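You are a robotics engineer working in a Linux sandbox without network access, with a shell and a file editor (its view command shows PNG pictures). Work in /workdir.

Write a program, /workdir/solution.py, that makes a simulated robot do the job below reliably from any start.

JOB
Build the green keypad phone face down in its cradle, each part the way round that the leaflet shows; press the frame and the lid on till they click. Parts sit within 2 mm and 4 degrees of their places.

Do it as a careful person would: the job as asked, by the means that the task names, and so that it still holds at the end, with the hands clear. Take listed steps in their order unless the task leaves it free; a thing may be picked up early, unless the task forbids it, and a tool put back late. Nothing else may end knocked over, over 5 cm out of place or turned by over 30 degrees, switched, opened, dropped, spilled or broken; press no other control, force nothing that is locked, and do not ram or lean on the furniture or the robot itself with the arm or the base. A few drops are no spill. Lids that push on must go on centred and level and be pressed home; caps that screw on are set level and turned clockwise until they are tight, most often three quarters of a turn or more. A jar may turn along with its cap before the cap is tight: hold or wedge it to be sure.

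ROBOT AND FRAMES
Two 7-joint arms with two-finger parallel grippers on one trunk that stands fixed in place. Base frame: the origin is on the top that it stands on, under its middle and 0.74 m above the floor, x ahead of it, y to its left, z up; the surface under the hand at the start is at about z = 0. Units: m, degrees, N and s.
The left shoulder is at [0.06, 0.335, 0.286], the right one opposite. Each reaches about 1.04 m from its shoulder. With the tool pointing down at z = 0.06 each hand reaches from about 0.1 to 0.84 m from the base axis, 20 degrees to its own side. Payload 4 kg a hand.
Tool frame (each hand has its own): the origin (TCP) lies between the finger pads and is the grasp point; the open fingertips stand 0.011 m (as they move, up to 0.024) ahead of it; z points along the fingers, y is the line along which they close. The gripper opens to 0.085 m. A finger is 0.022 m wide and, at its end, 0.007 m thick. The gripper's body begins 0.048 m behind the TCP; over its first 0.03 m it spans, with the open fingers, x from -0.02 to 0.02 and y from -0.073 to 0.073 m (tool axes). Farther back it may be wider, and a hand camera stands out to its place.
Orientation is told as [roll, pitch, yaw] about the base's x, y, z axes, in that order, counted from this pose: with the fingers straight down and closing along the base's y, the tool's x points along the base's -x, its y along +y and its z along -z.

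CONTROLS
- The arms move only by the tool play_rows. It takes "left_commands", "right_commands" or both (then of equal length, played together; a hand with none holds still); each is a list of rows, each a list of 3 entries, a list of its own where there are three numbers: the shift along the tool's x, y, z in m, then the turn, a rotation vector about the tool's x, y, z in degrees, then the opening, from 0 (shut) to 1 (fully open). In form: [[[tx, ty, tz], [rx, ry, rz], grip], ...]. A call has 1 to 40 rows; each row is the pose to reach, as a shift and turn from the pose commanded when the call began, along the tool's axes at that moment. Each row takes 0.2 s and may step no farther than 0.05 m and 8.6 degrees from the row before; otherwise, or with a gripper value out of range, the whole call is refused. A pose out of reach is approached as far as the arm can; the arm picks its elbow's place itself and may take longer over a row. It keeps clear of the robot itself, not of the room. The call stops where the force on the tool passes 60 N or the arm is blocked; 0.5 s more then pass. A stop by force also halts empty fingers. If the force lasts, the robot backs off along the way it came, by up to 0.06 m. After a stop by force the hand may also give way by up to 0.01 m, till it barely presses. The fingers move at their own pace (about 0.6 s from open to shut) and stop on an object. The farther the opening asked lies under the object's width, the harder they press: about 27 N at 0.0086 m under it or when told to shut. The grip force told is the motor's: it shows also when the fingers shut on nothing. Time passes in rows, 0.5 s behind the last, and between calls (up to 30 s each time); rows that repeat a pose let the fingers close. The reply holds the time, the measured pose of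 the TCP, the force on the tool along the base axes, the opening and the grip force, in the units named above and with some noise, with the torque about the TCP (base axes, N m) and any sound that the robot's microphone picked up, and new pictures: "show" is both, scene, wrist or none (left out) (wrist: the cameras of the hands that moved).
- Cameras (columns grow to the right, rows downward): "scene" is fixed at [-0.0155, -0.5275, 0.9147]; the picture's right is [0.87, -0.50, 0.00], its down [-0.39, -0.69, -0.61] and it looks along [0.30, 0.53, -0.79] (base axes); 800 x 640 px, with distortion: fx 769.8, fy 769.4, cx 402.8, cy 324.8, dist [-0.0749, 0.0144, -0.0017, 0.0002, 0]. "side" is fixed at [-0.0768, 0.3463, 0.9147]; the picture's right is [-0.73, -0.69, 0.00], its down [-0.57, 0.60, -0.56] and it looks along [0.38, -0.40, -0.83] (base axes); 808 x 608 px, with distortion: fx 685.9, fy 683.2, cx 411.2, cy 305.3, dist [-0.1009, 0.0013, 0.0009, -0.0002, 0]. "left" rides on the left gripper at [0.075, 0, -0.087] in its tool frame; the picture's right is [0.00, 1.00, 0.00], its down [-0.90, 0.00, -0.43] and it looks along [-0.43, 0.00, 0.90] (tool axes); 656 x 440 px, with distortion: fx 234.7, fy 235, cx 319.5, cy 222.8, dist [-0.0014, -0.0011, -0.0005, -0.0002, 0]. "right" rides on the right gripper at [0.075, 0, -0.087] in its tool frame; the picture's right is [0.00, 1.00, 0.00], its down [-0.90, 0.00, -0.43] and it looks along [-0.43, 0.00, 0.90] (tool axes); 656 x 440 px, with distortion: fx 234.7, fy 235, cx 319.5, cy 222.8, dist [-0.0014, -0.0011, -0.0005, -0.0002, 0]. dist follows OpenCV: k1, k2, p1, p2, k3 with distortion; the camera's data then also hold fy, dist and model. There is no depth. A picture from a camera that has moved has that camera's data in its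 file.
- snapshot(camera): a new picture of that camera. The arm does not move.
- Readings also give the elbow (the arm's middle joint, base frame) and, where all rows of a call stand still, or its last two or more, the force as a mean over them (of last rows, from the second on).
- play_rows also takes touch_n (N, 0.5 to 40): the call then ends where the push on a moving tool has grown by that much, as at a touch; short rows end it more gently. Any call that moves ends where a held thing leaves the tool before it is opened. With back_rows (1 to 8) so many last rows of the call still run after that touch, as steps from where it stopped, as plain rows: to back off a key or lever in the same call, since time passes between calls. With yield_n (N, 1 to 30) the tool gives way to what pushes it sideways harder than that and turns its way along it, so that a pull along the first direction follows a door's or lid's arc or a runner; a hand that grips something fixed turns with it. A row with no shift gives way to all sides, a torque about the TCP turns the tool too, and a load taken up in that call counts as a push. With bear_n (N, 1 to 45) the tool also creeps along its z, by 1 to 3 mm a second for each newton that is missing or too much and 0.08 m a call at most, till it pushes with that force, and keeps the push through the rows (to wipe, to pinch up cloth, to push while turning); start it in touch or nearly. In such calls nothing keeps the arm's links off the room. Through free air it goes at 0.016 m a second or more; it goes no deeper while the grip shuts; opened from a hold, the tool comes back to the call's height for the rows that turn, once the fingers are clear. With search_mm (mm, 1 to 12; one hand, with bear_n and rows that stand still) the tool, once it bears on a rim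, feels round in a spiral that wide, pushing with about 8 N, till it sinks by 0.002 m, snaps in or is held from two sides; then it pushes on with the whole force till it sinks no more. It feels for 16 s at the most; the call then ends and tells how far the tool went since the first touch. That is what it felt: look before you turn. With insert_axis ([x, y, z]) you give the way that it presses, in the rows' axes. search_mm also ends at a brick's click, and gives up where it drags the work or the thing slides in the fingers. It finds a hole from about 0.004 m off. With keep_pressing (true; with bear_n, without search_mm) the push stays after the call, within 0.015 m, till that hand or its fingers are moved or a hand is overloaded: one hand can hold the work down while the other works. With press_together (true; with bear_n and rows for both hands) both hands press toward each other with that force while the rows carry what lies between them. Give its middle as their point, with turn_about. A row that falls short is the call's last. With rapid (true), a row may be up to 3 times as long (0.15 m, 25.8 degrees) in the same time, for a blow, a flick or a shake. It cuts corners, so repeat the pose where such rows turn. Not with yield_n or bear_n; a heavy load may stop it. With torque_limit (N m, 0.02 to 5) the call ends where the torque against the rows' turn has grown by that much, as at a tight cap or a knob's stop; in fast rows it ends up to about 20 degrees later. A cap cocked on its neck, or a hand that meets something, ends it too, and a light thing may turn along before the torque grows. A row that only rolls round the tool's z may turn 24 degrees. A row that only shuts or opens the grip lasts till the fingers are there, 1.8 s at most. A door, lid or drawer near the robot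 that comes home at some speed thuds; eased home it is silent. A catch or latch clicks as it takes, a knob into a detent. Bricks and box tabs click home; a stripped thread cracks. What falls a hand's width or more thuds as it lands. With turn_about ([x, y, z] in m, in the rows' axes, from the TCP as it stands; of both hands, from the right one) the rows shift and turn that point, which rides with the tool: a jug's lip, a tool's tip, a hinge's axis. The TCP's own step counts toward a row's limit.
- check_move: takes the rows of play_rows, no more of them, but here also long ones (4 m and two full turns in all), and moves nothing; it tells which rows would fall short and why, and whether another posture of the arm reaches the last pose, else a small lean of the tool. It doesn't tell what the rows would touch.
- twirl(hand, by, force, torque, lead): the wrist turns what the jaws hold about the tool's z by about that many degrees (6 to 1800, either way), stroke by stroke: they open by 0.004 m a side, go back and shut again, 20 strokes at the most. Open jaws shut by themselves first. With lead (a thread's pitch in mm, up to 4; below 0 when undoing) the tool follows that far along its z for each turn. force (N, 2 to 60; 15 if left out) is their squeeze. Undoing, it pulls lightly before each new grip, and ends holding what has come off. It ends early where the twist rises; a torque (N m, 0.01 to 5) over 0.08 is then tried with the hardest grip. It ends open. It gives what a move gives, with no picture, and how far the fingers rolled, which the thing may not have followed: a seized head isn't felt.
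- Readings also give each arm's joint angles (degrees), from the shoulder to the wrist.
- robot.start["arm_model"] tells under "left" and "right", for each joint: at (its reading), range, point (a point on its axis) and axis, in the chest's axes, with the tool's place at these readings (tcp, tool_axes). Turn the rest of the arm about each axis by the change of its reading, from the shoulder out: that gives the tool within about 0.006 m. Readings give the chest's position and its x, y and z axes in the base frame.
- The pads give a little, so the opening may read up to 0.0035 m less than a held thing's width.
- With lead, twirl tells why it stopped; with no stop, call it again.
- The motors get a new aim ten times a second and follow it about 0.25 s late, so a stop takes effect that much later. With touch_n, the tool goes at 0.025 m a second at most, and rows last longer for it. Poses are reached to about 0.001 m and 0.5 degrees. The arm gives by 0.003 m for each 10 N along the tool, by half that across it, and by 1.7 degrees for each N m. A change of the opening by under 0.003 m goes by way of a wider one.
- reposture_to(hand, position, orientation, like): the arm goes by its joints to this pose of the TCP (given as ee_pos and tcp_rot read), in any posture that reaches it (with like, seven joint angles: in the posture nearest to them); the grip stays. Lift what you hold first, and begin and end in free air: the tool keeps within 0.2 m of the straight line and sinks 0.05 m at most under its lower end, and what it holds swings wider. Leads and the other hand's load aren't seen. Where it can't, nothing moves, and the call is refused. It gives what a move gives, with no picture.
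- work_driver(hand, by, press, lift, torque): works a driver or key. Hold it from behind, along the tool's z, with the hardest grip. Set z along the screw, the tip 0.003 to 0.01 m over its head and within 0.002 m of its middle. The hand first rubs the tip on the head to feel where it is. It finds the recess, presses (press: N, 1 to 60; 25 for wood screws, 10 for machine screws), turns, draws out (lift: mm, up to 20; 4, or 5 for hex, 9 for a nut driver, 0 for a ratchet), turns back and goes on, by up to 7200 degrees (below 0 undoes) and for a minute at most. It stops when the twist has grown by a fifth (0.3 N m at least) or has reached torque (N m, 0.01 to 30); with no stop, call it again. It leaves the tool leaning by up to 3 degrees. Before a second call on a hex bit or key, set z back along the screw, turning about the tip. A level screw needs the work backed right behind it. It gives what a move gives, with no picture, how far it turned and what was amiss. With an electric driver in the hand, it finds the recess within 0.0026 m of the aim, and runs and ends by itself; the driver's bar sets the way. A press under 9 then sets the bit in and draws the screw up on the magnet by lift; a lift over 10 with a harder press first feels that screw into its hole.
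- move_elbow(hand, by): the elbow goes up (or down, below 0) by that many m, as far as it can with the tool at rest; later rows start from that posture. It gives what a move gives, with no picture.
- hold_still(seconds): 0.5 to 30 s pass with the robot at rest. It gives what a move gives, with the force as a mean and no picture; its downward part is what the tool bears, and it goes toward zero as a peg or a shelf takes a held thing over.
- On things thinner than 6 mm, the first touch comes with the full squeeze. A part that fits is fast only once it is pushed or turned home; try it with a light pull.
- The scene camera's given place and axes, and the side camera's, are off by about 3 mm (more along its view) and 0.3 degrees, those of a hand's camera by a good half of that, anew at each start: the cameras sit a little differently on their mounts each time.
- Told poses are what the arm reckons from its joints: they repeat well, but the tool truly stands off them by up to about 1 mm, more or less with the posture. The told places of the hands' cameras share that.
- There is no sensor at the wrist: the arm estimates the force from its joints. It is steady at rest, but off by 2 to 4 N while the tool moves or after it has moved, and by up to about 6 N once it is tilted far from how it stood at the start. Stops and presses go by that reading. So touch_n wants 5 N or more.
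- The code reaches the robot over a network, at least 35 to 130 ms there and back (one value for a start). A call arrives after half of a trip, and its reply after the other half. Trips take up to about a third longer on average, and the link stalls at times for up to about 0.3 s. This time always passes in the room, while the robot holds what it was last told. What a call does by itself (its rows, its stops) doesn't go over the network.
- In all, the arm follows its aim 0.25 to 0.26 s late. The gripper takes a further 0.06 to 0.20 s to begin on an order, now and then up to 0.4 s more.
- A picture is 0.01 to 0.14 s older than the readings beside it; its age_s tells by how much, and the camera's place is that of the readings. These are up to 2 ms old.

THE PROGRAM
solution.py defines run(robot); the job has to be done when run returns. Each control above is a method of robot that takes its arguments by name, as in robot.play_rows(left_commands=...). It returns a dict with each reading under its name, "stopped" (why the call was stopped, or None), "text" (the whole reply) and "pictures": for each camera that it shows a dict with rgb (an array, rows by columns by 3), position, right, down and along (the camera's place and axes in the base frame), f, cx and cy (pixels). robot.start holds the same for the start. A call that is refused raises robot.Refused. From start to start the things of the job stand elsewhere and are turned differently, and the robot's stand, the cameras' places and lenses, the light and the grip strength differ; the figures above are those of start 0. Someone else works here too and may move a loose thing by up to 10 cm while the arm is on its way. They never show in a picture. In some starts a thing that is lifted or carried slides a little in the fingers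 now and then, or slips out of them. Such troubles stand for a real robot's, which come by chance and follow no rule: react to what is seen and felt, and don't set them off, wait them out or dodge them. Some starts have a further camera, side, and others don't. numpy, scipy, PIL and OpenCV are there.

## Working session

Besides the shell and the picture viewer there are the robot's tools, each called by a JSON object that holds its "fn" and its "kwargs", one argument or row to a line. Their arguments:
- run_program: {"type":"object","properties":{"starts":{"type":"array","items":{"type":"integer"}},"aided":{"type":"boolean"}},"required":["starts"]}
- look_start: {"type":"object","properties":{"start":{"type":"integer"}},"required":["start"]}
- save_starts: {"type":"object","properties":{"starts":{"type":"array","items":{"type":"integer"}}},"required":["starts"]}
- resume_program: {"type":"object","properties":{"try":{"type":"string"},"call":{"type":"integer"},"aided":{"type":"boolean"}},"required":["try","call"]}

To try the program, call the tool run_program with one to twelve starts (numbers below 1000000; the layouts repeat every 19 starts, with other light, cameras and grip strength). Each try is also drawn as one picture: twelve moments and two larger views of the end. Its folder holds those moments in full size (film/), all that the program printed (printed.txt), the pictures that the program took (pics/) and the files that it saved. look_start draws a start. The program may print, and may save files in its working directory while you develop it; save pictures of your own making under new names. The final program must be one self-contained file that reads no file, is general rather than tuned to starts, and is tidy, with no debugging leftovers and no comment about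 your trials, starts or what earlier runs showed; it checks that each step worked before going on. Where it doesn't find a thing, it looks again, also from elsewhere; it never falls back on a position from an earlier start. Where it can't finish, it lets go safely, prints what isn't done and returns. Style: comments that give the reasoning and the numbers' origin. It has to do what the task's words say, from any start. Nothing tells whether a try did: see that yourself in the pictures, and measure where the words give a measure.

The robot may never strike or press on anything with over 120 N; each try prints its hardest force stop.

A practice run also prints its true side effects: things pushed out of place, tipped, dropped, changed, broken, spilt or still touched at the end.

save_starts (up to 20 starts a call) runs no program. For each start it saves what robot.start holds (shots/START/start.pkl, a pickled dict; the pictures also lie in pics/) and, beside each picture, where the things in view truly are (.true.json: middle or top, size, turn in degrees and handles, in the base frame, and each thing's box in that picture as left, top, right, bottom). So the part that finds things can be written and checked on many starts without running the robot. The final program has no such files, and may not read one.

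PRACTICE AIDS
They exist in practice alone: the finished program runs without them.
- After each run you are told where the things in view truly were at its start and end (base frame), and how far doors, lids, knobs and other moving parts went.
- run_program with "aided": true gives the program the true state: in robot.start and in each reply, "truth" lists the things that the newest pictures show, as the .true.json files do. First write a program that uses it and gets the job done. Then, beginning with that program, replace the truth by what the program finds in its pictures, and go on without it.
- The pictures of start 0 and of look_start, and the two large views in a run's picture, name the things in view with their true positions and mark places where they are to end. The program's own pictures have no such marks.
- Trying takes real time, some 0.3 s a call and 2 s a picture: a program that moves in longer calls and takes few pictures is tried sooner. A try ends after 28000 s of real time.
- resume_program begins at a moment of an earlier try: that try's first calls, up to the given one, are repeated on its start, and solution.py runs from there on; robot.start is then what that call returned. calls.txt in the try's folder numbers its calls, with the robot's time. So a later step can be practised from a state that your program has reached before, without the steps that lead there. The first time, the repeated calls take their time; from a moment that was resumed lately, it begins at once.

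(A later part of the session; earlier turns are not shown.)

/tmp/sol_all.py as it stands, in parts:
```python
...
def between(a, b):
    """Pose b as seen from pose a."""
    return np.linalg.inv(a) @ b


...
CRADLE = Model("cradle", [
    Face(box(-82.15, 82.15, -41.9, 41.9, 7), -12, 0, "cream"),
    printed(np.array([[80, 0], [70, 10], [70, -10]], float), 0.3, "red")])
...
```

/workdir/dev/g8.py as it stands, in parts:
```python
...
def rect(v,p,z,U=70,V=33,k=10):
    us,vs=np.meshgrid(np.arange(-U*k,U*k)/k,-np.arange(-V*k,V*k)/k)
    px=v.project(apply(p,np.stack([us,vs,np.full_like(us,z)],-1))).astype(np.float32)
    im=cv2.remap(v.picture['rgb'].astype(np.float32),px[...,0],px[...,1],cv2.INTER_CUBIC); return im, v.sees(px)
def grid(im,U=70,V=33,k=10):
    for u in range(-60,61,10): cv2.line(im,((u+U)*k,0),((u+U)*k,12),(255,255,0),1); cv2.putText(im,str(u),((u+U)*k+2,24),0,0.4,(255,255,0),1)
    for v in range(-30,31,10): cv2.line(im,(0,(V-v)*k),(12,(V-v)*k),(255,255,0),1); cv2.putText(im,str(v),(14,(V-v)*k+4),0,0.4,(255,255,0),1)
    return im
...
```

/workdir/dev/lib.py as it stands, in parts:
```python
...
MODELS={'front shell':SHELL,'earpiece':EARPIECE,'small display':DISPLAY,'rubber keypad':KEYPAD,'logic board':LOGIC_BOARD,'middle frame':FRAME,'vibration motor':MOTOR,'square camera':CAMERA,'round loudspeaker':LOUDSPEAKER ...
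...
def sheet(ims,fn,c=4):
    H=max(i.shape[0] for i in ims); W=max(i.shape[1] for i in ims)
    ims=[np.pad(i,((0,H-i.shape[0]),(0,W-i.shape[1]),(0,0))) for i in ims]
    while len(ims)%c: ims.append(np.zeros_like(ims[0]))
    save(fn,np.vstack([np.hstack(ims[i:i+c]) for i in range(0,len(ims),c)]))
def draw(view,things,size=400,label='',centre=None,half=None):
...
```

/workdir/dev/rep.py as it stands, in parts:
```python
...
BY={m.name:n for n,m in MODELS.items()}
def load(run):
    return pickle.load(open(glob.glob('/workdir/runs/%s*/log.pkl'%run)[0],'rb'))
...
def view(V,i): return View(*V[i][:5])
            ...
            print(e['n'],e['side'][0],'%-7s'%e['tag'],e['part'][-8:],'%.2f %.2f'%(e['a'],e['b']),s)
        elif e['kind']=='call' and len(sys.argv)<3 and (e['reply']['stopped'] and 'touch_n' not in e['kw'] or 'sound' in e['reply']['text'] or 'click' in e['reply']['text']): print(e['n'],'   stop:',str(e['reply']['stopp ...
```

```bash
cd /workdir && ls runs | tail -8; python dev/rep.py 013_start5
```

```text
011_start0
011_start5
011_start9
012_start0
012_start5
013_start0
013_start5
013_start9
== 013_start5
26 l measure nt shell 0.03 0.89 [0.4 0.2 1.0 0.7 -0.6 0.0] z 15-24 t0
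28 l last    nt shell 0.00 0.92 [0.4 0.2 0.6 0.6 -0.7 0.1] z 15-24 t0
29 l ground  nt shell -0.95 1.00 [0.4 0.2 0.6 0.6 -0.7 0.1] z 15-23 t0
33 l closed  nt shell 54.00 12.30 [0.4 0.2 0.6 0.6 -0.7 0.1] z 15-24 t0
35 l held    nt shell 0.00 0.90 [0.4 0.3 0.2 0.5 -0.7 0.1] z 27-35 t0 in tool [0.1 -0.1 21.7]
38 l held    nt shell 0.00 0.82 [0.2 1.1 1.2 -0.1 -0.4 -0.0] z 24-34 t1 in tool [0.1 -0.2 21.7]
38 l cradle  cradle 0.00 0.93 [349.8 -19.4 11.7 0.0 0.0 -0.0]
40 l held    nt shell 0.00 0.91 [0.5 0.5 0.7 0.3 0.8 0.3] z 18-27 t0 in tool [-0.0 -0.0 21.5]
40 l cradle  cradle 0.00 0.93 [349.7 -19.5 11.8 0.0 0.1 -0.0]
43 l over    nt shell 0.00 0.00 [-0.2 0.5 1.6 0.3 -0.2 0.3] z 15-25 t1 seat [0.0 0.0 4.7 0.3 -0.3 0.3]
44 l down    nt shell 1.03 1.00 [0.3 0.5 0.9 0.4 -0.1 0.3] z 12-21 t0 seat [0.6 0.0 1.0 0.4 -0.2 0.3]
48 l cradle  cradle 0.00 0.97 [350.0 -19.5 11.5 0.1 -0.1 0.0]
48 l seated  nt shell 0.00 0.92 [0.5 0.9 0.2 0.3 -0.6 0.0] z 12-21 t0 seat [0.5 0.3 0.7 0.3 -0.5 0.0]
54 l measure earpiece 0.23 0.95 [0.8 1.2 0.5 0.1 -0.0 -0.5] z 15-18 t0
56 l last    earpiece 0.00 0.84 [0.8 0.8 0.5 0.1 -0.0 -0.2] z 15-18 t0
57 l ground  earpiece -1.26 1.00 [0.8 0.8 0.5 0.1 -0.0 -0.2] z 15-18 t0
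63 l closed  earpiece 17.60 12.20 [0.8 0.8 0.5 0.1 -0.0 -0.2] z 15-22 t12
65 l held    earpiece 0.00 0.97 [-0.1 0.8 1.2 -0.4 0.1 -3.2] z 27-34 t12 in tool [4.4 -0.4 24.6]
67 l held    earpiece 0.00 0.70 [-0.4 0.7 1.0 0.1 -0.1 -4.6] z 25-32 t12 in tool [4.4 -0.5 24.5]
67 l cradle  cradle 0.00 0.96 [350.1 -19.5 11.7 -0.0 0.0 -0.2]
69 l held    earpiece 0.00 0.84 [-0.8 0.8 0.8 -0.0 -0.2 -6.9] z 19-26 t12 in tool [4.5 -0.5 24.5]
69 l cradle  cradle 0.00 0.96 [350.0 -19.3 11.8 -0.0 0.0 -0.1]
71 l over    earpiece 0.00 0.00 [-0.4 1.0 0.6 -0.0 -0.1 -6.0] z 16-23 t12 seat [-0.0 -0.0 3.4 0.0 -0.2 0.1]
72 l down    earpiece 2.42 1.00 [0.0 0.8 0.7 -0.0 -0.2 -6.0] z 15-22 t12 seat [0.4 -0.1 2.4 0.0 -0.3 0.1]
76 l cradle  cradle 0.00 1.00 [350.3 -19.3 12.0 0.0 0.0 -0.0]
76 l seated  earpiece 0.00 0.85 [-0.2 0.7 -0.5 0.0 0.0 0.5] z 14-17 t0 seat [-1.1 -0.3 0.0 0.0 0.0 1.5]
81 l measure display 0.16 1.00 [-0.4 0.5 -0.8 0.8 0.4 -0.1] z 15-18 t0
83 l last    display 0.00 0.99 [-0.4 0.3 -1.0 0.7 0.3 0.3] z 15-18 t0
84 l ground  display 1.04 1.00 [-0.4 0.3 -1.0 0.7 0.3 0.3] z 15-18 t0
87 l closed  display 40.00 17.40 [-0.4 0.3 -1.0 0.7 0.3 0.3] z 15-19 t1
89 l held    display 0.00 1.00 [-1.0 1.3 -1.3 0.8 1.3 0.2] z 27-31 t1 in tool [-0.5 -0.1 23.5]
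91 l held    display 0.00 0.99 [-0.7 0.2 -0.3 0.4 -1.2 0.2] z 27-32 t2 in tool [-0.1 -0.1 22.9]
91 l cradle  cradle 0.00 0.98 [350.1 -19.4 11.7 0.0 0.0 -0.0]
93 l held    display 0.00 0.99 [0.0 0.3 0.3 0.3 -0.7 0.2] z 19-24 t1 in tool [0.1 -0.2 22.6]
93 l cradle  cradle 0.00 0.97 [350.0 -19.5 11.6 -0.0 -0.0 -0.0]
98 l over    display 0.00 0.00 [0.1 1.3 -0.2 0.3 -0.2 0.2] z 17-21 t1 seat [-0.1 0.5 3.8 0.4 -0.2 0.2]
99 l down    display 2.76 1.00 [-0.2 1.0 -0.2 0.3 -0.2 0.2] z 16-20 t1 seat [0.6 -0.8 2.8 0.4 -0.2 0.2]
103 l cradle  cradle 0.00 1.00 [350.1 -19.3 11.6 0.0 0.1 -0.0]
103 l seated  display 0.00 1.00 [-0.1 0.7 -1.0 0.1 -0.1 -0.4] z 14-17 t0 seat [-0.3 -0.3 -0.0 0.1 -0.2 -0.4]
115 r measure keypad 0.17 1.00 [-0.7 0.9 -0.5 -0.1 0.2 0.2] z 15-18 t0
117 r last    keypad 0.00 1.00 [-0.6 1.0 -0.9 -0.0 0.1 0.1] z 15-18 t0
118 r ground  keypad 0.17 1.00 [-0.6 1.0 -0.9 -0.0 0.1 0.1] z 15-18 t0
120 r closed  keypad 44.00 13.00 [-0.6 1.0 -0.9 -0.0 0.1 0.1] z 15-18 t0
122 r held    keypad 0.00 1.00 [-0.0 0.3 -0.6 0.1 0.3 0.1] z 27-30 t0 in tool [-0.4 -0.1 22.7]
124 r held    keypad 0.00 1.00 [-0.1 0.4 -0.4 -0.4 -0.4 -0.1] z 27-31 t1 in tool [-0.3 -0.1 22.6]
124 r cradle  cradle 0.00 0.93 [349.4 -19.5 11.3 0.1 -0.1 -0.0]
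126 r held    keypad 0.00 1.00 [0.2 0.2 -0.6 0.2 0.1 -0.1] z 20-24 t0 in tool [-0.3 -0.1 22.6]
126 r cradle  cradle 0.00 0.92 [349.4 -19.6 11.6 0.0 -0.2 -0.0]
129 r over    keypad 0.00 0.00 [-0.1 0.5 -0.2 -0.3 -0.4 -0.1] z 17-21 t1 seat [0.3 -0.2 3.8 -0.4 -0.3 -0.1]
130 r down    keypad 2.64 1.00 [-0.0 0.7 -0.4 -0.2 -0.3 -0.1] z 16-20 t1 seat [0.3 -0.0 2.6 -0.3 -0.2 -0.1]
134 r cradle  cradle 0.00 0.96 [349.4 -19.4 11.4 0.0 -0.2 0.0]
134 r seated  keypad 0.00 1.00 [0.1 0.8 -0.0 0.0 -1.7 0.1] z 14-19 t2 seat [0.5 -0.1 1.1 -0.0 -1.5 0.0]
138 r measure ic board 0.12 0.98 [-0.4 1.1 -0.7 0.1 0.1 0.0] z 15-20 t0
140 r last    ic board 0.00 0.99 [-0.4 0.7 -0.6 0.1 0.1 0.1] z 15-20 t0
141 r ground  ic board -0.06 1.00 [-0.4 0.7 -0.6 0.1 0.1 0.1] z 15-20 t0
143 r closed  ic board 48.80 13.50 [-0.4 0.7 -0.6 0.1 0.1 0.1] z 15-21 t2
145 r held    ic board 0.00 0.97 [-0.1 0.3 -0.6 0.7 0.2 0.0] z 27-33 t2 in tool [-0.4 -0.2 19.6]
147 r held    ic board 0.00 0.85 [0.2 0.5 -0.4 0.1 -0.0 -0.2] z 31-36 t1 in tool [-0.3 -0.2 19.5]
147 r cradle  cradle 0.00 0.94 [349.8 -19.3 12.0 0.1 0.0 -0.1]
149 r held    ic board 0.00 0.93 [0.3 0.4 0.2 0.1 -0.0 -0.1] z 23-29 t1 in tool [-0.2 -0.2 19.4]
149 r cradle  cradle 0.00 0.97 [349.6 -19.4 11.6 0.1 -0.0 0.0]
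154 r over    ic board 0.00 0.00 [-0.4 0.8 -0.1 0.1 -0.0 -0.1] z 21-27 t1 seat [0.5 0.9 4.7 0.0 0.0 -0.1]
155 r down    ic board 1.39 1.00 [-0.4 0.6 -0.4 0.2 -0.0 -0.0] z 18-24 t1 seat [0.5 0.7 1.4 0.1 0.0 -0.1]
159 r cradle  cradle 0.00 0.98 [349.9 -19.4 11.9 0.1 -0.1 0.0]
159 r seated  ic board 0.00 0.87 [-0.6 1.1 -1.0 -0.1 0.7 -0.0] z 17-22 t0 seat [0.0 0.2 -0.5 -0.2 0.8 -0.1]
163 r measure le frame 0.21 0.65 [1.2 0.8 0.4 0.1 -0.9 1.2] z 8-20 t0
165 r last    le frame 0.00 0.85 [1.1 0.3 0.2 0.2 -0.5 0.2] z 8-20 t0
169 r closed  le frame 54.00 14.10 [1.0 -0.7 0.2 0.2 -0.5 0.2] z 8-20 t0
171 r held    le frame 0.00 0.90 [0.2 0.0 -0.2 -0.0 -0.1 0.2] z 20-32 t0 in tool [-0.4 -0.1 22.9]
173 r held    le frame 0.00 0.91 [0.1 1.0 -0.4 -0.1 -0.1 -0.3] z 30-43 t0 in tool [-0.8 -0.0 23.2]
173 r cradle  cradle 0.00 0.97 [349.7 -19.4 11.8 0.0 0.1 -0.0]
175 r held    le frame 0.00 0.92 [0.5 0.3 -0.7 -0.1 -0.2 -0.3] z 24-36 t0 in tool [-0.7 -0.1 23.1]
175 r cradle  cradle 0.00 0.94 [349.8 -19.5 11.8 0.0 0.0 0.1]
180 r over    le frame 0.00 0.00 [-0.6 0.5 -0.7 -0.1 0.2 -0.3] z 22-34 t0 seat [0.1 -0.3 6.2 -0.2 0.2 -0.3]
181 r down    le frame 0.65 1.00 [0.2 0.8 -1.2 -0.0 0.2 -0.3] z 17-28 t0 seat [-0.1 -0.1 0.7 -0.1 0.2 -0.3]
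185 r cradle  cradle 0.00 0.98 [349.9 -19.3 11.8 0.0 0.1 0.0]
185 r seated  le frame 0.00 0.78 [0.4 1.1 -1.5 0.2 0.2 -0.3] z 17-28 t0 seat [-0.0 0.1 0.3 0.1 0.2 -0.3]
187 r touch   le frame 0.15 0.00 [-11.4 0.9 29.5 179.9 0.8 0.3] z 17-28 t0
188 r press   le frame -0.35 15.00 [-11.4 0.9 30.0 179.9 0.8 0.3] z 16-28 t0
189 r press   le frame -0.75 30.00 [-11.4 1.0 29.6 179.9 0.8 0.5] z 16-28 t0
190 r press   le frame -0.95 44.00 [-11.4 1.1 29.4 179.9 0.8 0.5] z 16-28 t0
195 r cradle  cradle 0.00 0.99 [349.7 -19.2 11.8 0.1 -0.1 -0.0]
195 r seated  le frame 0.00 0.74 [0.2 1.2 -1.4 0.1 0.3 -0.4] z 17-28 t0 seat [0.0 0.1 0.4 0.1 0.5 -0.4]
207 l measure on motor 0.02 1.00 [0.2 1.1 -0.6 0.0 -0.1 -0.1] z 15-21 t0
209 l last    on motor 0.00 1.00 [0.3 0.9 -0.7 0.0 -0.2 -0.6] z 15-21 t0
210 l ground  on motor -0.17 1.00 [0.3 0.9 -0.7 0.0 -0.2 -0.6] z 15-21 t0
215 l closed  on motor 7.20 15.20 [0.3 0.9 -2.7 0.0 -0.2 0.4] z 17-24 t2
217 l held    on motor 0.00 1.00 [-2.4 0.7 -2.5 -0.1 -0.7 0.1] z 28-35 t2 in tool [-2.0 0.0 27.8]
219 l held    on motor 0.00 0.83 [-2.3 0.0 -2.6 -0.2 -0.5 -0.7] z 37-44 t2 in tool [-2.1 -0.0 27.9]
219 l cradle  cradle 0.00 0.98 [350.0 -19.3 11.8 -0.0 -0.0 -0.1]
221 l held    on motor 0.00 1.00 [-2.6 0.2 -3.0 -0.1 -0.6 -0.7] z 30-37 t2 in tool [-2.1 -0.0 28.0]
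221 l cradle  cradle 0.00 0.98 [350.0 -19.6 11.5 0.0 0.0 -0.0]
224 l over    on motor 0.00 0.00 [-2.3 0.5 -3.4 -0.2 -0.2 -0.2] z 28-34 t2 seat [0.2 -0.2 2.8 -0.2 -0.3 0.2]
225 l down    on motor 0.38 1.00 [-2.5 0.4 -2.8 -0.2 -0.2 -0.2] z 25-32 t2 seat [0.0 -0.3 0.4 -0.2 -0.3 0.2]
229 l cradle  cradle 0.00 1.00 [350.1 -19.3 11.8 0.1 0.1 -0.0]
229 l seated  on motor 0.00 0.93 [-0.8 0.5 -0.9 0.1 0.1 0.2] z 23-32 t10 seat [0.7 -0.4 -0.0 0.0 -0.0 0.6]
234 l measure e camera 0.03 0.92 [0.8 0.3 0.5 -0.0 0.1 -0.6] z 15-21 t0
236 l last    e camera 0.00 0.85 [0.8 0.4 0.5 -0.0 0.2 -0.7] z 15-21 t0
237 l ground  e camera -1.40 1.00 [0.8 0.4 0.5 -0.0 0.2 -0.7] z 15-21 t0
240 l closed  e camera 10.80 13.60 [0.8 0.4 -0.5 -0.0 0.2 -0.7] z 16-22 t1
242 l held    e camera 0.00 0.57 [-0.2 0.3 0.2 0.1 0.5 -0.5] z 27-34 t1 in tool [-1.2 -0.1 27.0]
244 l held    e camera 0.00 0.00 [-0.0 0.1 0.4 0.1 0.2 -0.2] z 33-40 t1 in tool [-1.2 -0.1 27.0]
```

```bash
cd /workdir && python - <<'E'
import sys; sys.path.insert(0,'dev')
from rep import *
L,V=load('013_start5')
for e in L:
    if e['kind']=='call' and e['n'] in (181,187,188,189,190,191):
        print(e['n'],{k:v for k,v in e['kw'].items() if 'comm' not in k}); print('   ',[l for l in e['reply']['text'].split('\n') if not l.startswith(('left','chest'))and 'joint' not in l and 'elbow' not in l]); print('   ',[k for k in e['reply'] if not k.startswith(('left','right'))])
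E
cat runs/013_start5/printed.txt | tail -30; ls runs/013_start5 runs/013_start5/film
```

```text
181 {'show': 'none', 'touch_n': 6.0}
    ['t: 247.2', 'right_ee_pos: [0.3508, -0.0193, 0.0389]', 'right_tcp_rot: [0.0, 0.2, 179.7]', 'right_force: [1.4, 0.8, 1.1]', 'right_moment: [-0.01, 0.17, 0.11]', 'right_gripper_width: 0.054', 'right_finger_force: 13.6', 'heard: snap', "stopped in row 10 (right hand): the force on the tool changed by as much as was asked; the commanded pose now lies on the row's line, as far along as the tool got"]
    ['stopped', 'text', 't', 'chest position', 'chest axes', 'heard', 'stopped in row 10 (right hand)']
187 {'show': 'none', 'touch_n': 6.0}
    ['t: 256.8', 'right_ee_pos: [0.3386, -0.0191, 0.0465]', 'right_tcp_rot: [0.1, 0.2, -179.5]', 'right_force: [0.2, 1.1, 2.0]', 'right_moment: [-0.16, 0.15, -0.02]', 'right_gripper_width: 0.0', 'right_finger_force: 34.0', "stopped in row 16 (right hand): the force on the tool changed by as much as was asked; the commanded pose now lies on the row's line, as far along as the tool got"]
    ['stopped', 'text', 't', 'chest position', 'chest axes', 'stopped in row 16 (right hand)']
188 {'show': 'none', 'bear_n': 15}
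    ['t: 259.0', 'right_ee_pos: [0.3386, -0.0191, 0.046]', 'right_tcp_rot: [0.1, 0.2, -179.5]', 'right_force: [-2.7, -1.7, 15.0]', 'right_mean force: [-2.4, -1.6, 13.97]', 'right_moment: [-0.16, 0.11, -0.06]', 'right_gripper_width: 0.0', 'right_finger_force: 33.8']
    ['stopped', 'text', 't', 'chest position', 'chest axes']
189 {'show': 'none', 'bear_n': 30}
    ['t: 261.2', 'right_ee_pos: [0.3386, -0.019, 0.0456]', 'right_tcp_rot: [0.1, 0.3, -179.5]', 'right_force: [-5.4, -5.2, 30.4]', 'right_mean force: [-5.29, -4.94, 29.02]', 'right_moment: [-0.21, 0.21, -0.11]', 'right_gripper_width: 0.0', 'right_finger_force: 34.2']
    ['stopped', 'text', 't', 'chest position', 'chest axes']
190 {'show': 'none', 'bear_n': 44}
    ['t: 263.4', 'right_ee_pos: [0.3386, -0.0189, 0.0454]', 'right_tcp_rot: [0.1, 0.3, -179.5]', 'right_force: [-7.9, -7.7, 43.8]', 'right_mean force: [-7.71, -7.67, 42.82]', 'right_moment: [-0.31, 0.25, -0.12]', 'right_gripper_width: 0.0', 'right_finger_force: 33.6']
    ['stopped', 'text', 't', 'chest position', 'chest axes']
191 {'show': 'none'}
    ['t: 264.4', 'right_ee_pos: [0.3383, -0.0192, 0.0468]', 'right_tcp_rot: [0.1, 0.2, -179.5]', 'right_force: [-0.5, -0.2, 1.5]', 'right_moment: [0.05, 0.08, -0.05]', 'right_gripper_width: 0.0', 'right_finger_force: 33.2']
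    ['stopped', 'text', 't', 'chest position', 'chest axes']
Not done: the square camera is no longer seen in the fingers
calls 244 t 336.2
runs/013_start5:
calls.txt
film
film.png
log.pkl
pics
printed.txt
solution.py

runs/013_start5/film:
00_0s.png
01_23s.png
02_55s.png
03_72s.png
04_89s.png
05_107s.png
06_134s.png
07_163s.png
08_193s.png
09_229s.png
10_287s.png
11_336s.png
```

```bash
cd /workdir && python dev/rep.py 013_start9 | cut -c1-170; python dev/rep.py 013_start0 | cut -c1-170
```

```text
== 013_start9
28 l measure nt shell 0.02 0.86 [0.6 0.3 1.2 1.2 -0.4 -0.6] z 15-24 t0
30 l last    nt shell 0.00 0.94 [1.0 0.4 1.3 1.2 -0.1 -0.5] z 15-24 t0
31 l ground  nt shell -0.60 0.00 [1.0 0.4 1.3 1.2 -0.1 -0.5] z 15-23 t0
35 l closed  nt shell 54.00 15.40 [1.1 -0.6 1.3 1.2 -0.1 -0.5] z 15-24 t0
37 l held    nt shell 0.00 0.90 [0.8 -0.7 1.3 1.2 -0.6 -0.6] z 27-36 t0 in tool [-0.4 -0.1 21.5]
39 l held    nt shell 0.00 0.87 [0.7 -0.7 2.5 -0.3 0.1 0.3] z 24-35 t1 in tool [-0.5 -0.1 21.5]
39 l cradle  cradle 0.00 0.94 [350.4 -70.4 12.6 0.0 0.0 -0.1]
41 l held    nt shell 0.00 0.82 [1.0 -0.6 2.6 -0.0 0.4 -0.3] z 18-29 t1 in tool [-0.5 -0.0 21.4]
41 l cradle  cradle 0.00 0.96 [350.2 -70.1 12.9 0.1 0.1 -0.2]
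45 l over    nt shell 0.00 0.00 [0.3 -0.2 2.0 0.2 -0.2 -0.1] z 16-26 t1 seat [0.1 -0.0 5.2 0.1 -0.3 0.2]
46 l down    nt shell 0.67 1.00 [0.1 -0.1 1.5 0.3 -0.1 -0.1] z 12-21 t1 seat [-0.0 -0.0 0.7 0.2 -0.2 0.2]
50 l cradle  cradle 0.00 0.98 [350.3 -70.2 12.5 0.1 -0.1 -0.1]
50 l seated  nt shell 0.00 0.90 [0.3 0.2 0.9 0.3 -0.7 -0.1] z 12-21 t0 seat [-0.0 0.4 0.4 0.2 -0.6 -0.0]
54 l measure earpiece 0.26 0.99 [0.2 0.7 0.7 0.1 0.0 0.2] z 15-18 t0
58 l last    earpiece 0.00 1.00 [-0.1 0.4 0.7 0.1 0.0 0.2] z 15-18 t0
59 l ground  earpiece -0.43 1.00 [-0.1 0.4 0.7 0.1 0.0 0.2] z 15-18 t0
61 l closed  earpiece 18.00 16.80 [-0.1 -0.6 0.7 0.1 0.0 0.2] z 15-22 t13
63 l held    earpiece 0.00 0.76 [-1.4 -0.5 1.1 0.3 -0.1 2.4] z 27-34 t13 in tool [3.8 0.3 25.0]
66 l held    earpiece 0.00 0.68 [-1.1 -1.2 0.7 0.1 -0.1 3.3] z 26-33 t13 in tool [3.5 0.2 24.9]
66 l cradle  cradle 0.00 0.99 [350.7 -70.3 12.5 0.0 -0.0 -0.1]
68 l held    earpiece 0.00 0.97 [-1.3 -0.5 0.7 0.2 -0.0 6.4] z 19-26 t12 in tool [3.6 0.2 24.8]
68 l cradle  cradle 0.00 1.00 [350.4 -70.4 12.8 -0.0 -0.1 -0.1]
73 l over    earpiece 0.00 0.00 [-0.7 -0.7 0.8 0.2 -0.0 6.1] z 18-25 t13 seat [-0.1 0.5 4.5 0.2 -0.0 0.2]
74 l down    earpiece 1.88 1.00 [-1.3 -1.2 1.2 0.2 -0.0 6.1] z 15-22 t13 seat [0.2 0.1 1.9 0.2 -0.0 0.2]
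78 l cradle  cradle 0.00 1.00 [350.5 -70.4 12.8 0.0 0.1 -0.1]
78 l seated  earpiece 0.00 0.75 [-0.0 -0.7 0.2 0.0 0.1 1.5] z 14-17 t0 seat [-0.5 0.3 0.0 0.0 0.0 2.6]
82 l measure display 0.17 0.95 [0.8 0.1 1.0 0.8 0.5 -0.5] z 15-18 t0
84 l last    display 0.00 0.99 [0.7 0.3 0.4 0.6 0.3 -0.4] z 15-18 t0
85 l ground  display -0.10 1.00 [0.7 0.3 0.4 0.6 0.3 -0.4] z 15-18 t0
87 l closed  display 40.00 19.40 [0.7 -0.7 0.4 0.6 0.3 -0.4] z 15-20 t3
89 l held    display 0.00 0.94 [-0.4 0.1 0.2 1.1 0.7 -0.2] z 27-32 t3 in tool [-0.5 -0.2 23.0]
91 l held    display 0.00 0.89 [-0.1 -0.7 1.1 0.3 -1.0 -0.3] z 26-31 t3 in tool [-0.3 -0.3 22.5]
91 l cradle  cradle 0.00 0.98 [350.6 -70.6 12.8 -0.0 0.1 -0.1]
94 l held    display 0.00 0.91 [0.4 -0.2 0.8 0.4 0.1 -0.4] z 19-23 t2 in tool [-0.1 -0.2 22.3]
94 l cradle  cradle 0.00 0.96 [350.4 -70.4 12.6 0.0 -0.1 -0.1]
99 l over    display 0.00 0.00 [-0.0 0.1 1.5 0.3 -0.4 -0.4] z 16-21 t2 seat [-0.1 0.2 3.3 0.3 -0.3 -0.2]
100 l down    display 2.32 1.00 [-0.5 -0.1 1.5 -0.2 -0.5 -0.4] z 15-20 t2 seat [0.5 -1.0 2.3 -0.2 -0.4 -0.2]
106 l cradle  cradle 0.00 0.99 [350.3 -70.2 12.6 0.0 0.0 -0.1]
106 l seated  display 0.00 1.00 [0.0 -0.1 -0.1 0.0 -0.5 -0.2] z 14-17 t0 seat [-1.0 -0.3 -0.2 -0.0 -0.5 -0.1]
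113 l measure keypad 0.17 1.00 [1.1 0.1 0.5 -0.0 -0.3 -0.5] z 15-18 t0
115 l last    keypad 0.00 0.98 [0.8 0.0 0.3 0.0 -0.3 -0.4] z 15-18 t0
116 l ground  keypad -0.42 1.00 [0.8 0.0 0.3 0.0 -0.3 -0.4] z 15-18 t0
119 l closed  keypad 44.00 14.90 [0.8 0.0 0.3 0.0 -0.3 -0.4] z 15-19 t2
121 l held    keypad 0.00 1.00 [0.4 0.1 1.0 -0.3 0.1 -0.9] z 26-31 t2 in tool [-0.0 -0.2 22.7]
123 l held    keypad 0.00 0.99 [-0.1 0.1 1.4 -0.0 -0.3 0.1] z 25-30 t1 in tool [0.1 -0.2 22.6]
123 l cradle  cradle 0.00 0.95 [349.8 -70.0 12.4 0.0 -0.1 -0.1]
126 l held    keypad 0.00 1.00 [0.4 0.0 0.9 -0.2 0.5 0.2] z 18-22 t1 in tool [0.1 -0.2 22.5]
126 l cradle  cradle 0.00 0.94 [349.9 -70.3 12.5 0.1 -0.1 -0.2]
131 l over    keypad 0.00 0.00 [-0.2 -0.4 0.2 0.3 0.1 -0.1] z 17-20 t1 seat [0.2 0.5 3.2 0.2 0.2 0.0]
132 l down    keypad 2.74 1.00 [0.1 -0.8 0.7 0.2 0.1 -0.1] z 16-20 t1 seat [0.5 0.1 2.7 0.1 0.2 0.0]
136 l cradle  cradle 0.00 0.95 [349.9 -70.2 12.5 0.0 -0.1 -0.1]
136 l seated  keypad 0.00 1.00 [0.2 -0.6 0.1 0.1 -0.2 -0.5] z 14-17 t0 seat [-0.4 -0.9 0.2 0.1 -0.1 0.6]
140 l measure ic board 0.11 0.98 [0.6 -0.6 0.9 -0.1 -0.1 -0.6] z 15-20 t0
142 l last    ic board 0.00 0.98 [0.8 -0.5 0.2 -0.1 -0.2 -0.6] z 15-20 t0
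143 l ground  ic board -0.06 1.00 [0.8 -0.5 0.2 -0.1 -0.2 -0.6] z 15-20 t0
146 l closed  ic board 48.80 18.50 [0.8 -0.5 0.2 -0.1 -0.2 -0.6] z 15-21 t1
148 l held    ic board 0.00 0.98 [-0.1 -0.0 0.7 0.3 0.0 -0.6] z 27-33 t1 in tool [-1.1 -0.2 19.7]
150 l held    ic board 0.00 0.98 [0.9 -0.3 0.5 0.5 -0.1 -0.2] z 30-36 t1 in tool [-1.0 -0.2 19.5]
150 l cradle  cradle 0.00 0.96 [350.2 -70.2 12.2 0.1 0.0 -0.1]
152 l held    ic board 0.00 0.93 [0.4 0.3 -0.1 0.2 -0.1 -0.2] z 23-28 t0 in tool [-1.0 -0.2 19.6]
152 l cradle  cradle 0.00 0.94 [350.1 -70.1 12.2 0.1 -0.1 -0.2]
153 l over    ic board 0.00 0.00 [-0.1 -0.7 0.2 0.2 0.0 -0.2] z 21-26 t0 seat [-0.1 -0.0 4.4 0.2 0.1 0.0]
154 l down    ic board 1.73 1.00 [0.3 0.0 0.5 0.2 0.0 -0.2] z 18-23 t0 seat [0.3 -0.3 1.7 0.2 0.1 0.0]
158 l cradle  cradle 0.00 0.97 [349.9 -70.2 12.6 0.0 -0.1 -0.1]
158 l seated  ic board 0.00 0.89 [0.1 -0.1 -0.3 0.2 0.5 -0.3] z 17-22 t0 seat [0.2 -0.3 -0.6 0.2 0.5 -0.2]
164 l measure le frame 0.23 0.57 [3.0 1.4 3.6 1.6 -0.4 0.7] z 8-20 t0
166 l last    le frame 0.00 0.62 [3.9 1.0 4.0 1.6 -0.4 0.3] z 8-20 t0
171 l closed  le frame 50.40 0.10 [3.8 -2.0 4.0 1.6 -0.4 0.3] z 8-20 t0
== 013_start0
25 l measure nt shell 0.03 0.84 [0.5 -0.0 0.3 0.6 -0.4 0.3] z 15-24 t0
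27 l last    nt shell 0.00 0.82 [0.1 -0.2 0.9 0.4 -0.6 0.3] z 15-24 t0
28 l ground  nt shell -0.86 1.00 [0.1 -0.2 0.9 0.4 -0.6 0.3] z 15-23 t0
33 l closed  nt shell 53.90 10.50 [0.3 0.8 0.9 0.4 -0.6 0.3] z 15-26 t3
35 l held    nt shell 0.00 0.82 [0.3 0.3 1.5 0.4 -0.8 0.1] z 27-38 t3 in tool [0.1 0.2 20.3]
39 l held    nt shell 0.00 0.73 [0.8 0.4 2.8 0.1 -0.2 -0.0] z 23-36 t3 in tool [0.1 0.1 20.3]
39 l cradle  cradle 0.00 0.94 [350.5 -19.9 12.2 -0.0 -0.0 -0.1]
41 l held    nt shell 0.00 0.79 [0.4 -0.2 3.1 0.1 0.4 0.2] z 16-29 t3 in tool [0.0 0.2 20.2]
41 l cradle  cradle 0.00 0.93 [350.6 -20.1 12.3 -0.0 -0.1 -0.1]
44 l over    nt shell 0.00 0.00 [0.9 0.0 2.0 -0.1 0.0 -0.3] z 15-27 t3 seat [0.2 0.1 4.7 -0.1 0.1 -0.2]
45 l down    nt shell 0.55 1.00 [1.0 -0.6 0.8 0.1 -0.2 -0.3] z 12-22 t1 seat [0.4 -0.5 0.5 0.1 -0.1 -0.2]
49 l cradle  cradle 0.00 0.95 [350.3 -19.7 12.3 0.0 -0.2 -0.1]
49 l seated  nt shell 0.00 0.89 [0.4 0.4 0.8 -0.1 -1.0 -0.2] z 12-21 t0 seat [0.1 0.1 0.5 -0.1 -0.8 -0.1]
53 l measure earpiece 0.18 0.99 [0.8 0.8 0.5 0.1 0.0 -0.7] z 15-18 t0
55 l last    earpiece 0.00 0.85 [0.5 0.8 0.5 0.1 -0.0 -0.7] z 15-18 t0
56 l ground  earpiece -0.75 1.00 [0.5 0.8 0.5 0.1 -0.0 -0.7] z 15-18 t0
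58 l closed  earpiece 17.50 7.70 [0.6 -0.2 0.5 0.1 -0.0 0.3] z 15-21 t12
61 l held    earpiece 0.00 0.93 [0.3 0.1 0.9 0.3 -0.1 3.3] z 26-33 t12 in tool [4.1 0.6 25.4]
62    stop: stopped in row 7 (left hand): the held thing left the tool; the commanded pose i []
```

```bash
cd /workdir && sed -i "s/or 'sound' in e\['reply'\]\['text'\] or 'click' in e\['reply'\]\['text'\])/or 'heard' in e['reply'])/; s/\[l for l in e\['reply'\]\['text'\].split('\\\\n') if 'sound' in l or 'click' in l\]/e['reply'].get('heard')/" dev/rep.py && tail -2 dev/rep.py | cut -c1-300; python - <<'E'
import sys; sys.path.insert(0,'dev')
from rep import *
for r in ('013_start5','013_start9','013_start0'):
    L,V=load(r)
    print(r,[(e['n'],e['reply']['heard']) for e in L if e['kind']=='call' and 'heard' in e['reply']])
L,V=load('013_start5')
T=V[-1][5]
for k,t in T.items(): print(k,{a:b for a,b in t.items() if a not in('name','box')})
E
cat dev/g8.py
```

```text
            print(e['n'],e['side'][0],'%-7s'%e['tag'],e['part'][-8:],'%.2f %.2f'%(e['a'],e['b']),s)
        elif e['kind']=='call' and len(sys.argv)<3 and (e['reply']['stopped'] and 'touch_n' not in e['kw'] or 'heard' in e['reply']): print(e['n'],'   stop:',str(e['reply']['stopped'])[:80],e['reply'].get('heard'))
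013_start5 [(181, 'snap')]
013_start9 []
013_start0 []
front shell {'centre': [0.35, -0.02, 0.016], 'size': [0.054, 0.126, 0.008], 'yaw': -90.0, 'tilt': 0, 'foot_top_z': [0.012, 0.021], 'call': 244}
rubber keypad {'centre': [0.321, -0.02, 0.015], 'size': [0.044, 0.046, 0.003], 'yaw': -90.0, 'tilt': 0, 'foot_top_z': [0.014, 0.017], 'call': 244}
small display {'centre': [0.372, -0.02, 0.015], 'size': [0.04, 0.05, 0.003], 'yaw': -90.0, 'tilt': 0, 'foot_top_z': [0.014, 0.017], 'call': 244}
earpiece {'centre': [0.405, -0.02, 0.015], 'size': [0.018, 0.009, 0.003], 'yaw': -89.0, 'tilt': 0, 'foot_top_z': [0.014, 0.017], 'call': 244}
logic board {'centre': [0.351, -0.02, 0.019], 'size': [0.049, 0.121, 0.005], 'yaw': -90.0, 'tilt': 0, 'foot_top_z': [0.017, 0.022], 'call': 244}
round loudspeaker {'centre': [0.268, -0.186, 0.018], 'size': [0.02, 0.02, 0.006], 'yaw': -93.0, 'tilt': 0, 'foot_top_z': [0.015, 0.021], 'call': 244}
square camera {'centre': [0.4, -0.019, 0.037], 'size': [0.011, 0.011, 0.006], 'yaw': -90.0, 'tilt': 1, 'foot_top_z': [0.033, 0.04], 'call': 244}
vibration motor {'centre': [0.378, -0.035, 0.028], 'size': [0.007, 0.016, 0.006], 'yaw': -90.0, 'tilt': 10, 'foot_top_z': [0.023, 0.032], 'call': 244}
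slim battery {'centre': [0.247, -0.123, 0.018], 'size': [0.038, 0.056, 0.006], 'yaw': -93.0, 'tilt': 0, 'foot_top_z': [0.015, 0.021], 'call': 244}
middle frame {'centre': [0.35, -0.02, 0.022], 'size': [0.054, 0.126, 0.012], 'yaw': -90.0, 'tilt': 0, 'foot_top_z': [0.017, 0.028], 'call': 244}
battery lid {'centre': [0.192, -0.332, 0.004], 'size': [0.054, 0.126, 0.009], 'yaw': -91.0, 'tilt': 0, 'foot_top_z': [0.0, 0.009], 'call': 244}
keypad phone leaflet {'centre': [0.613, -0.115, 0.133], 'size': [0.42, 0.193, 0.265], 'yaw': -88.0, 'tilt': 0, 'foot_top_z': [0.0, 0.265], 'call': 244}
rear parts board {'centre': [0.323, -0.186, 0.008], 'size': [0.19, 0.24, 0.015], 'yaw': -93.0, 'tilt': 0, 'foot_top_z': [0.0, 0.015], 'call': 244}
front parts board {'centre': [0.271, 0.194, 0.008], 'size': [0.19, 0.24, 0.015], 'yaw': -75.0, 'tilt': 0, 'foot_top_z': [0.0, 0.015], 'call': 244}
red scrap tray {'centre': [0.31, 0.445, 0.011], 'size': [0.11, 0.085, 0.022], 'yaw': -90.0, 'tilt': 0, 'foot_top_z': [0.0, 0.022], 'call': 201}
new twin camera {'centre': [0.397, 0.6, 0.022], 'size': [0.03, 0.016, 0.008], 'yaw': -90.0, 'tilt': 0, 'foot_top_z': [0.018, 0.026], 'call': 200}
orange phone cover {'centre': [0.35, 0.6, 0.031], 'size': [0.074, 0.156, 0.018], 'yaw': -90.0, 'tilt': 0, 'foot_top_z': [0.023, 0.04], 'call': 200}
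camera leaflet {'centre': [0.609, 0.6, 0.133], 'size': [0.42, 0.193, 0.265], 'yaw': -90.0, 'tilt': 0, 'foot_top_z': [0.0, 0.265], 'call': 201}
camera rest {'centre': [0.3, 0.74, 0.008], 'size': [0.08, 0.07, 0.015], 'yaw': -90.0, 'tilt': 0, 'foot_top_z': [0.0, 0.015], 'call': 200}
white phone screen {'centre': [0.34, -0.715, 0.016], 'size': [0.124, 0.058, 0.003], 'yaw': -90.0, 'tilt': 0, 'foot_top_z': [0.015, 0.018], 'call': 244}
phone parts board {'centre': [0.24, -0.715, 0.008], 'size': [0.15, 0.3, 0.015], 'yaw': -90.0, 'tilt': 0, 'foot_top_z': [0.0, 0.015], 'call': 244}
pink phone body {'centre': [0.24, -0.715, 0.019], 'size': [0.124, 0.058, 0.008], 'yaw': -90.0, 'tilt': 0, 'foot_top_z': [0.015, 0.023], 'call': 5}
from lib import *
# mean rectified top view over many starts, at a given height in the part's frame
def rect(v,p,z,U=70,V=33,k=10):
    us,vs=np.meshgrid(np.arange(-U*k,U*k)/k,-np.arange(-V*k,V*k)/k)
    px=v.project(apply(p,np.stack([us,vs,np.full_like(us,z)],-1))).astype(np.float32)
    im=cv2.remap(v.picture['rgb'].astype(np.float32),px[...,0],px[...,1],cv2.INTER_CUBIC); return im, v.sees(px)
def grid(im,U=70,V=33,k=10):
    for u in range(-60,61,10): cv2.line(im,((u+U)*k,0),((u+U)*k,12),(255,255,0),1); cv2.putText(im,str(u),((u+U)*k+2,24),0,0.4,(255,255,0),1)
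    for v in range(-30,31,10): cv2.line(im,(0,(V-v)*k),(12,(V-v)*k),(255,255,0),1); cv2.putText(im,str(v),(14,(V-v)*k+4),0,0.4,(255,255,0),1)
    return im
if __name__=='__main__':
  A=collections.defaultdict(list)
  for s,log in logs():
    mkviews(log); tags={l['tag']:l for l in log}
    for n,z in (('front shell',3.0),('middle frame',8.0)):
        if n+'/side' not in tags: continue
        m=MODELS[n]; l=tags[n]; T=tpose(l['truth'][n]); vs=[tags[n+k]['view'] for k in ('','/side')]
        c,p=search(m,vs[0],T,8,np.arange(-4,5,2),1.0); p,sup=fit(m.edges,vs,p,(5,5,5,4,4,5),rough=6)
        cam=between(p,vs[0].camera)[:3,3]
        if sup>0.6 and cam[0]>20: im,ok=rect(vs[0],p,z); A[n].append(im/np.median(im[200:460,300:1100])*np.where(ok,1,np.nan)[...,None]); print(s,n,cam,sup)
  ims=[grid(np.clip(np.nan_to_num(np.nanmean(a,0))*g,0,255).astype(np.uint8)) for a,g in zip(A.values(),(90,110))]
  sheet(ims,'out/a.png',1)
```

```bash
cd /workdir && rm -f out/a.png && cat > dev/m1.py <<'E'
from rep import *
from g8 import rect,grid
L,V=load('013_start5')
N=[e for e in L if e['kind']=='note']
ims=[]
for tag,part,z,k in (('last','front shell',3.5,0),('seated','middle frame',8,1),('seated','vibration motor',8,0)):
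    e=[e for e in N if e['tag']==tag and e['part']==part][k]
    v=view(V,e['views'][0]); p=e['pose'] if part!='vibration motor' else e['cradle']@e['built']['middle frame']
    print(between(p,v.camera)[:3,3])
    im,ok=rect(v,p,z,k=8); im=255*np.clip(im/np.percentile(im,97),0,1)**0.8
    ims.append(grid(im.astype(np.uint8),k=8))
sheet(ims,'out/a.png',1)
E
python dev/m1.py
```

```text
[75.6 1.1 121.9]
[62.4 0.6 145.9]
[103.4 -13.7 144.1]
```

View /workdir/out/a.png

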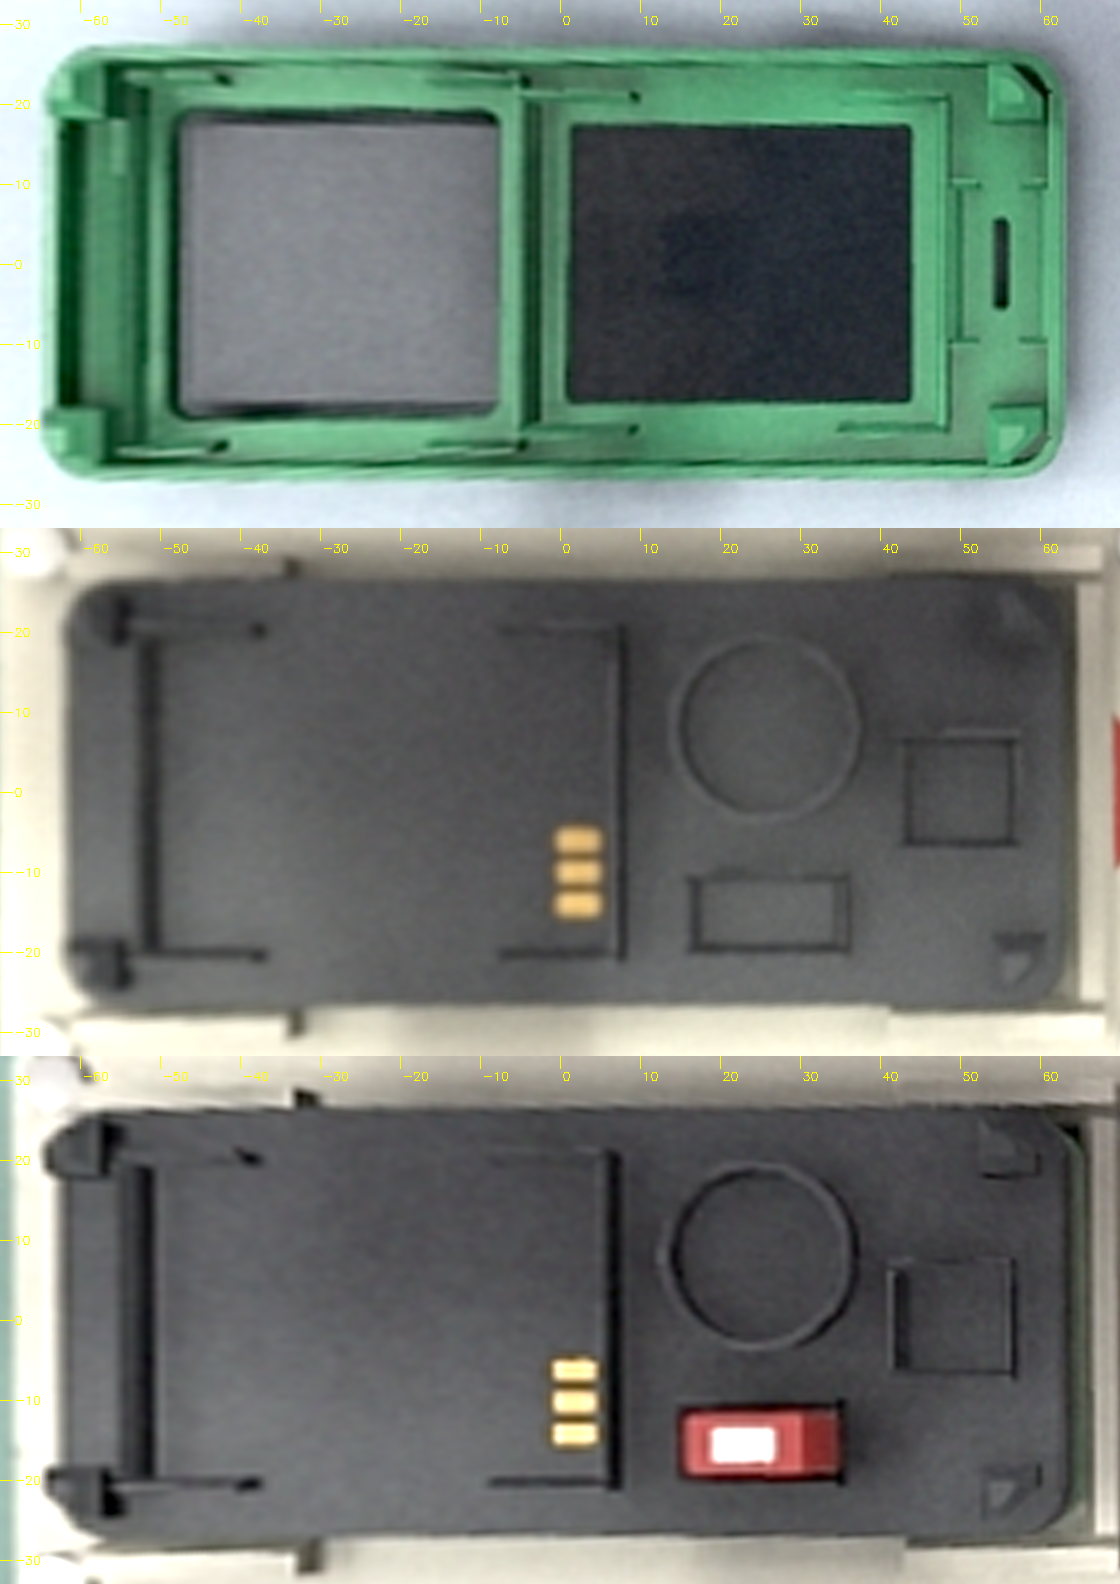

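```bash
cd /workdir && rm -f out/a.png && cat > dev/m2.py <<'E'
from rep import *
# usage: run:call[:tag] ...   draws the notes' views
ims=[]
for a in sys.argv[1:]:
    r,n,*tag=a.split(':'); L,V=load(r)
    for e in L:
        if e['kind']=='note' and e['n']==int(n) and (not tag or e['tag']==tag[0]):
            m=CRADLE if e['part']=='cradle' else MODELS[BY[e['part']]]
            for i in e['views']: ims.append(draw(view(V,i),[(m,e['pose'])],400,'%s %s %s %.2f'%(r[-7:],n,e['tag'],e['b'])))
sheet(ims,'out/a.png',min(3,len(ims)))
E
python dev/m2.py 013_start9:164 013_start9:166 013_start5:242 013_start5:244 013_start5:221:held
```

```text
(no output)
```

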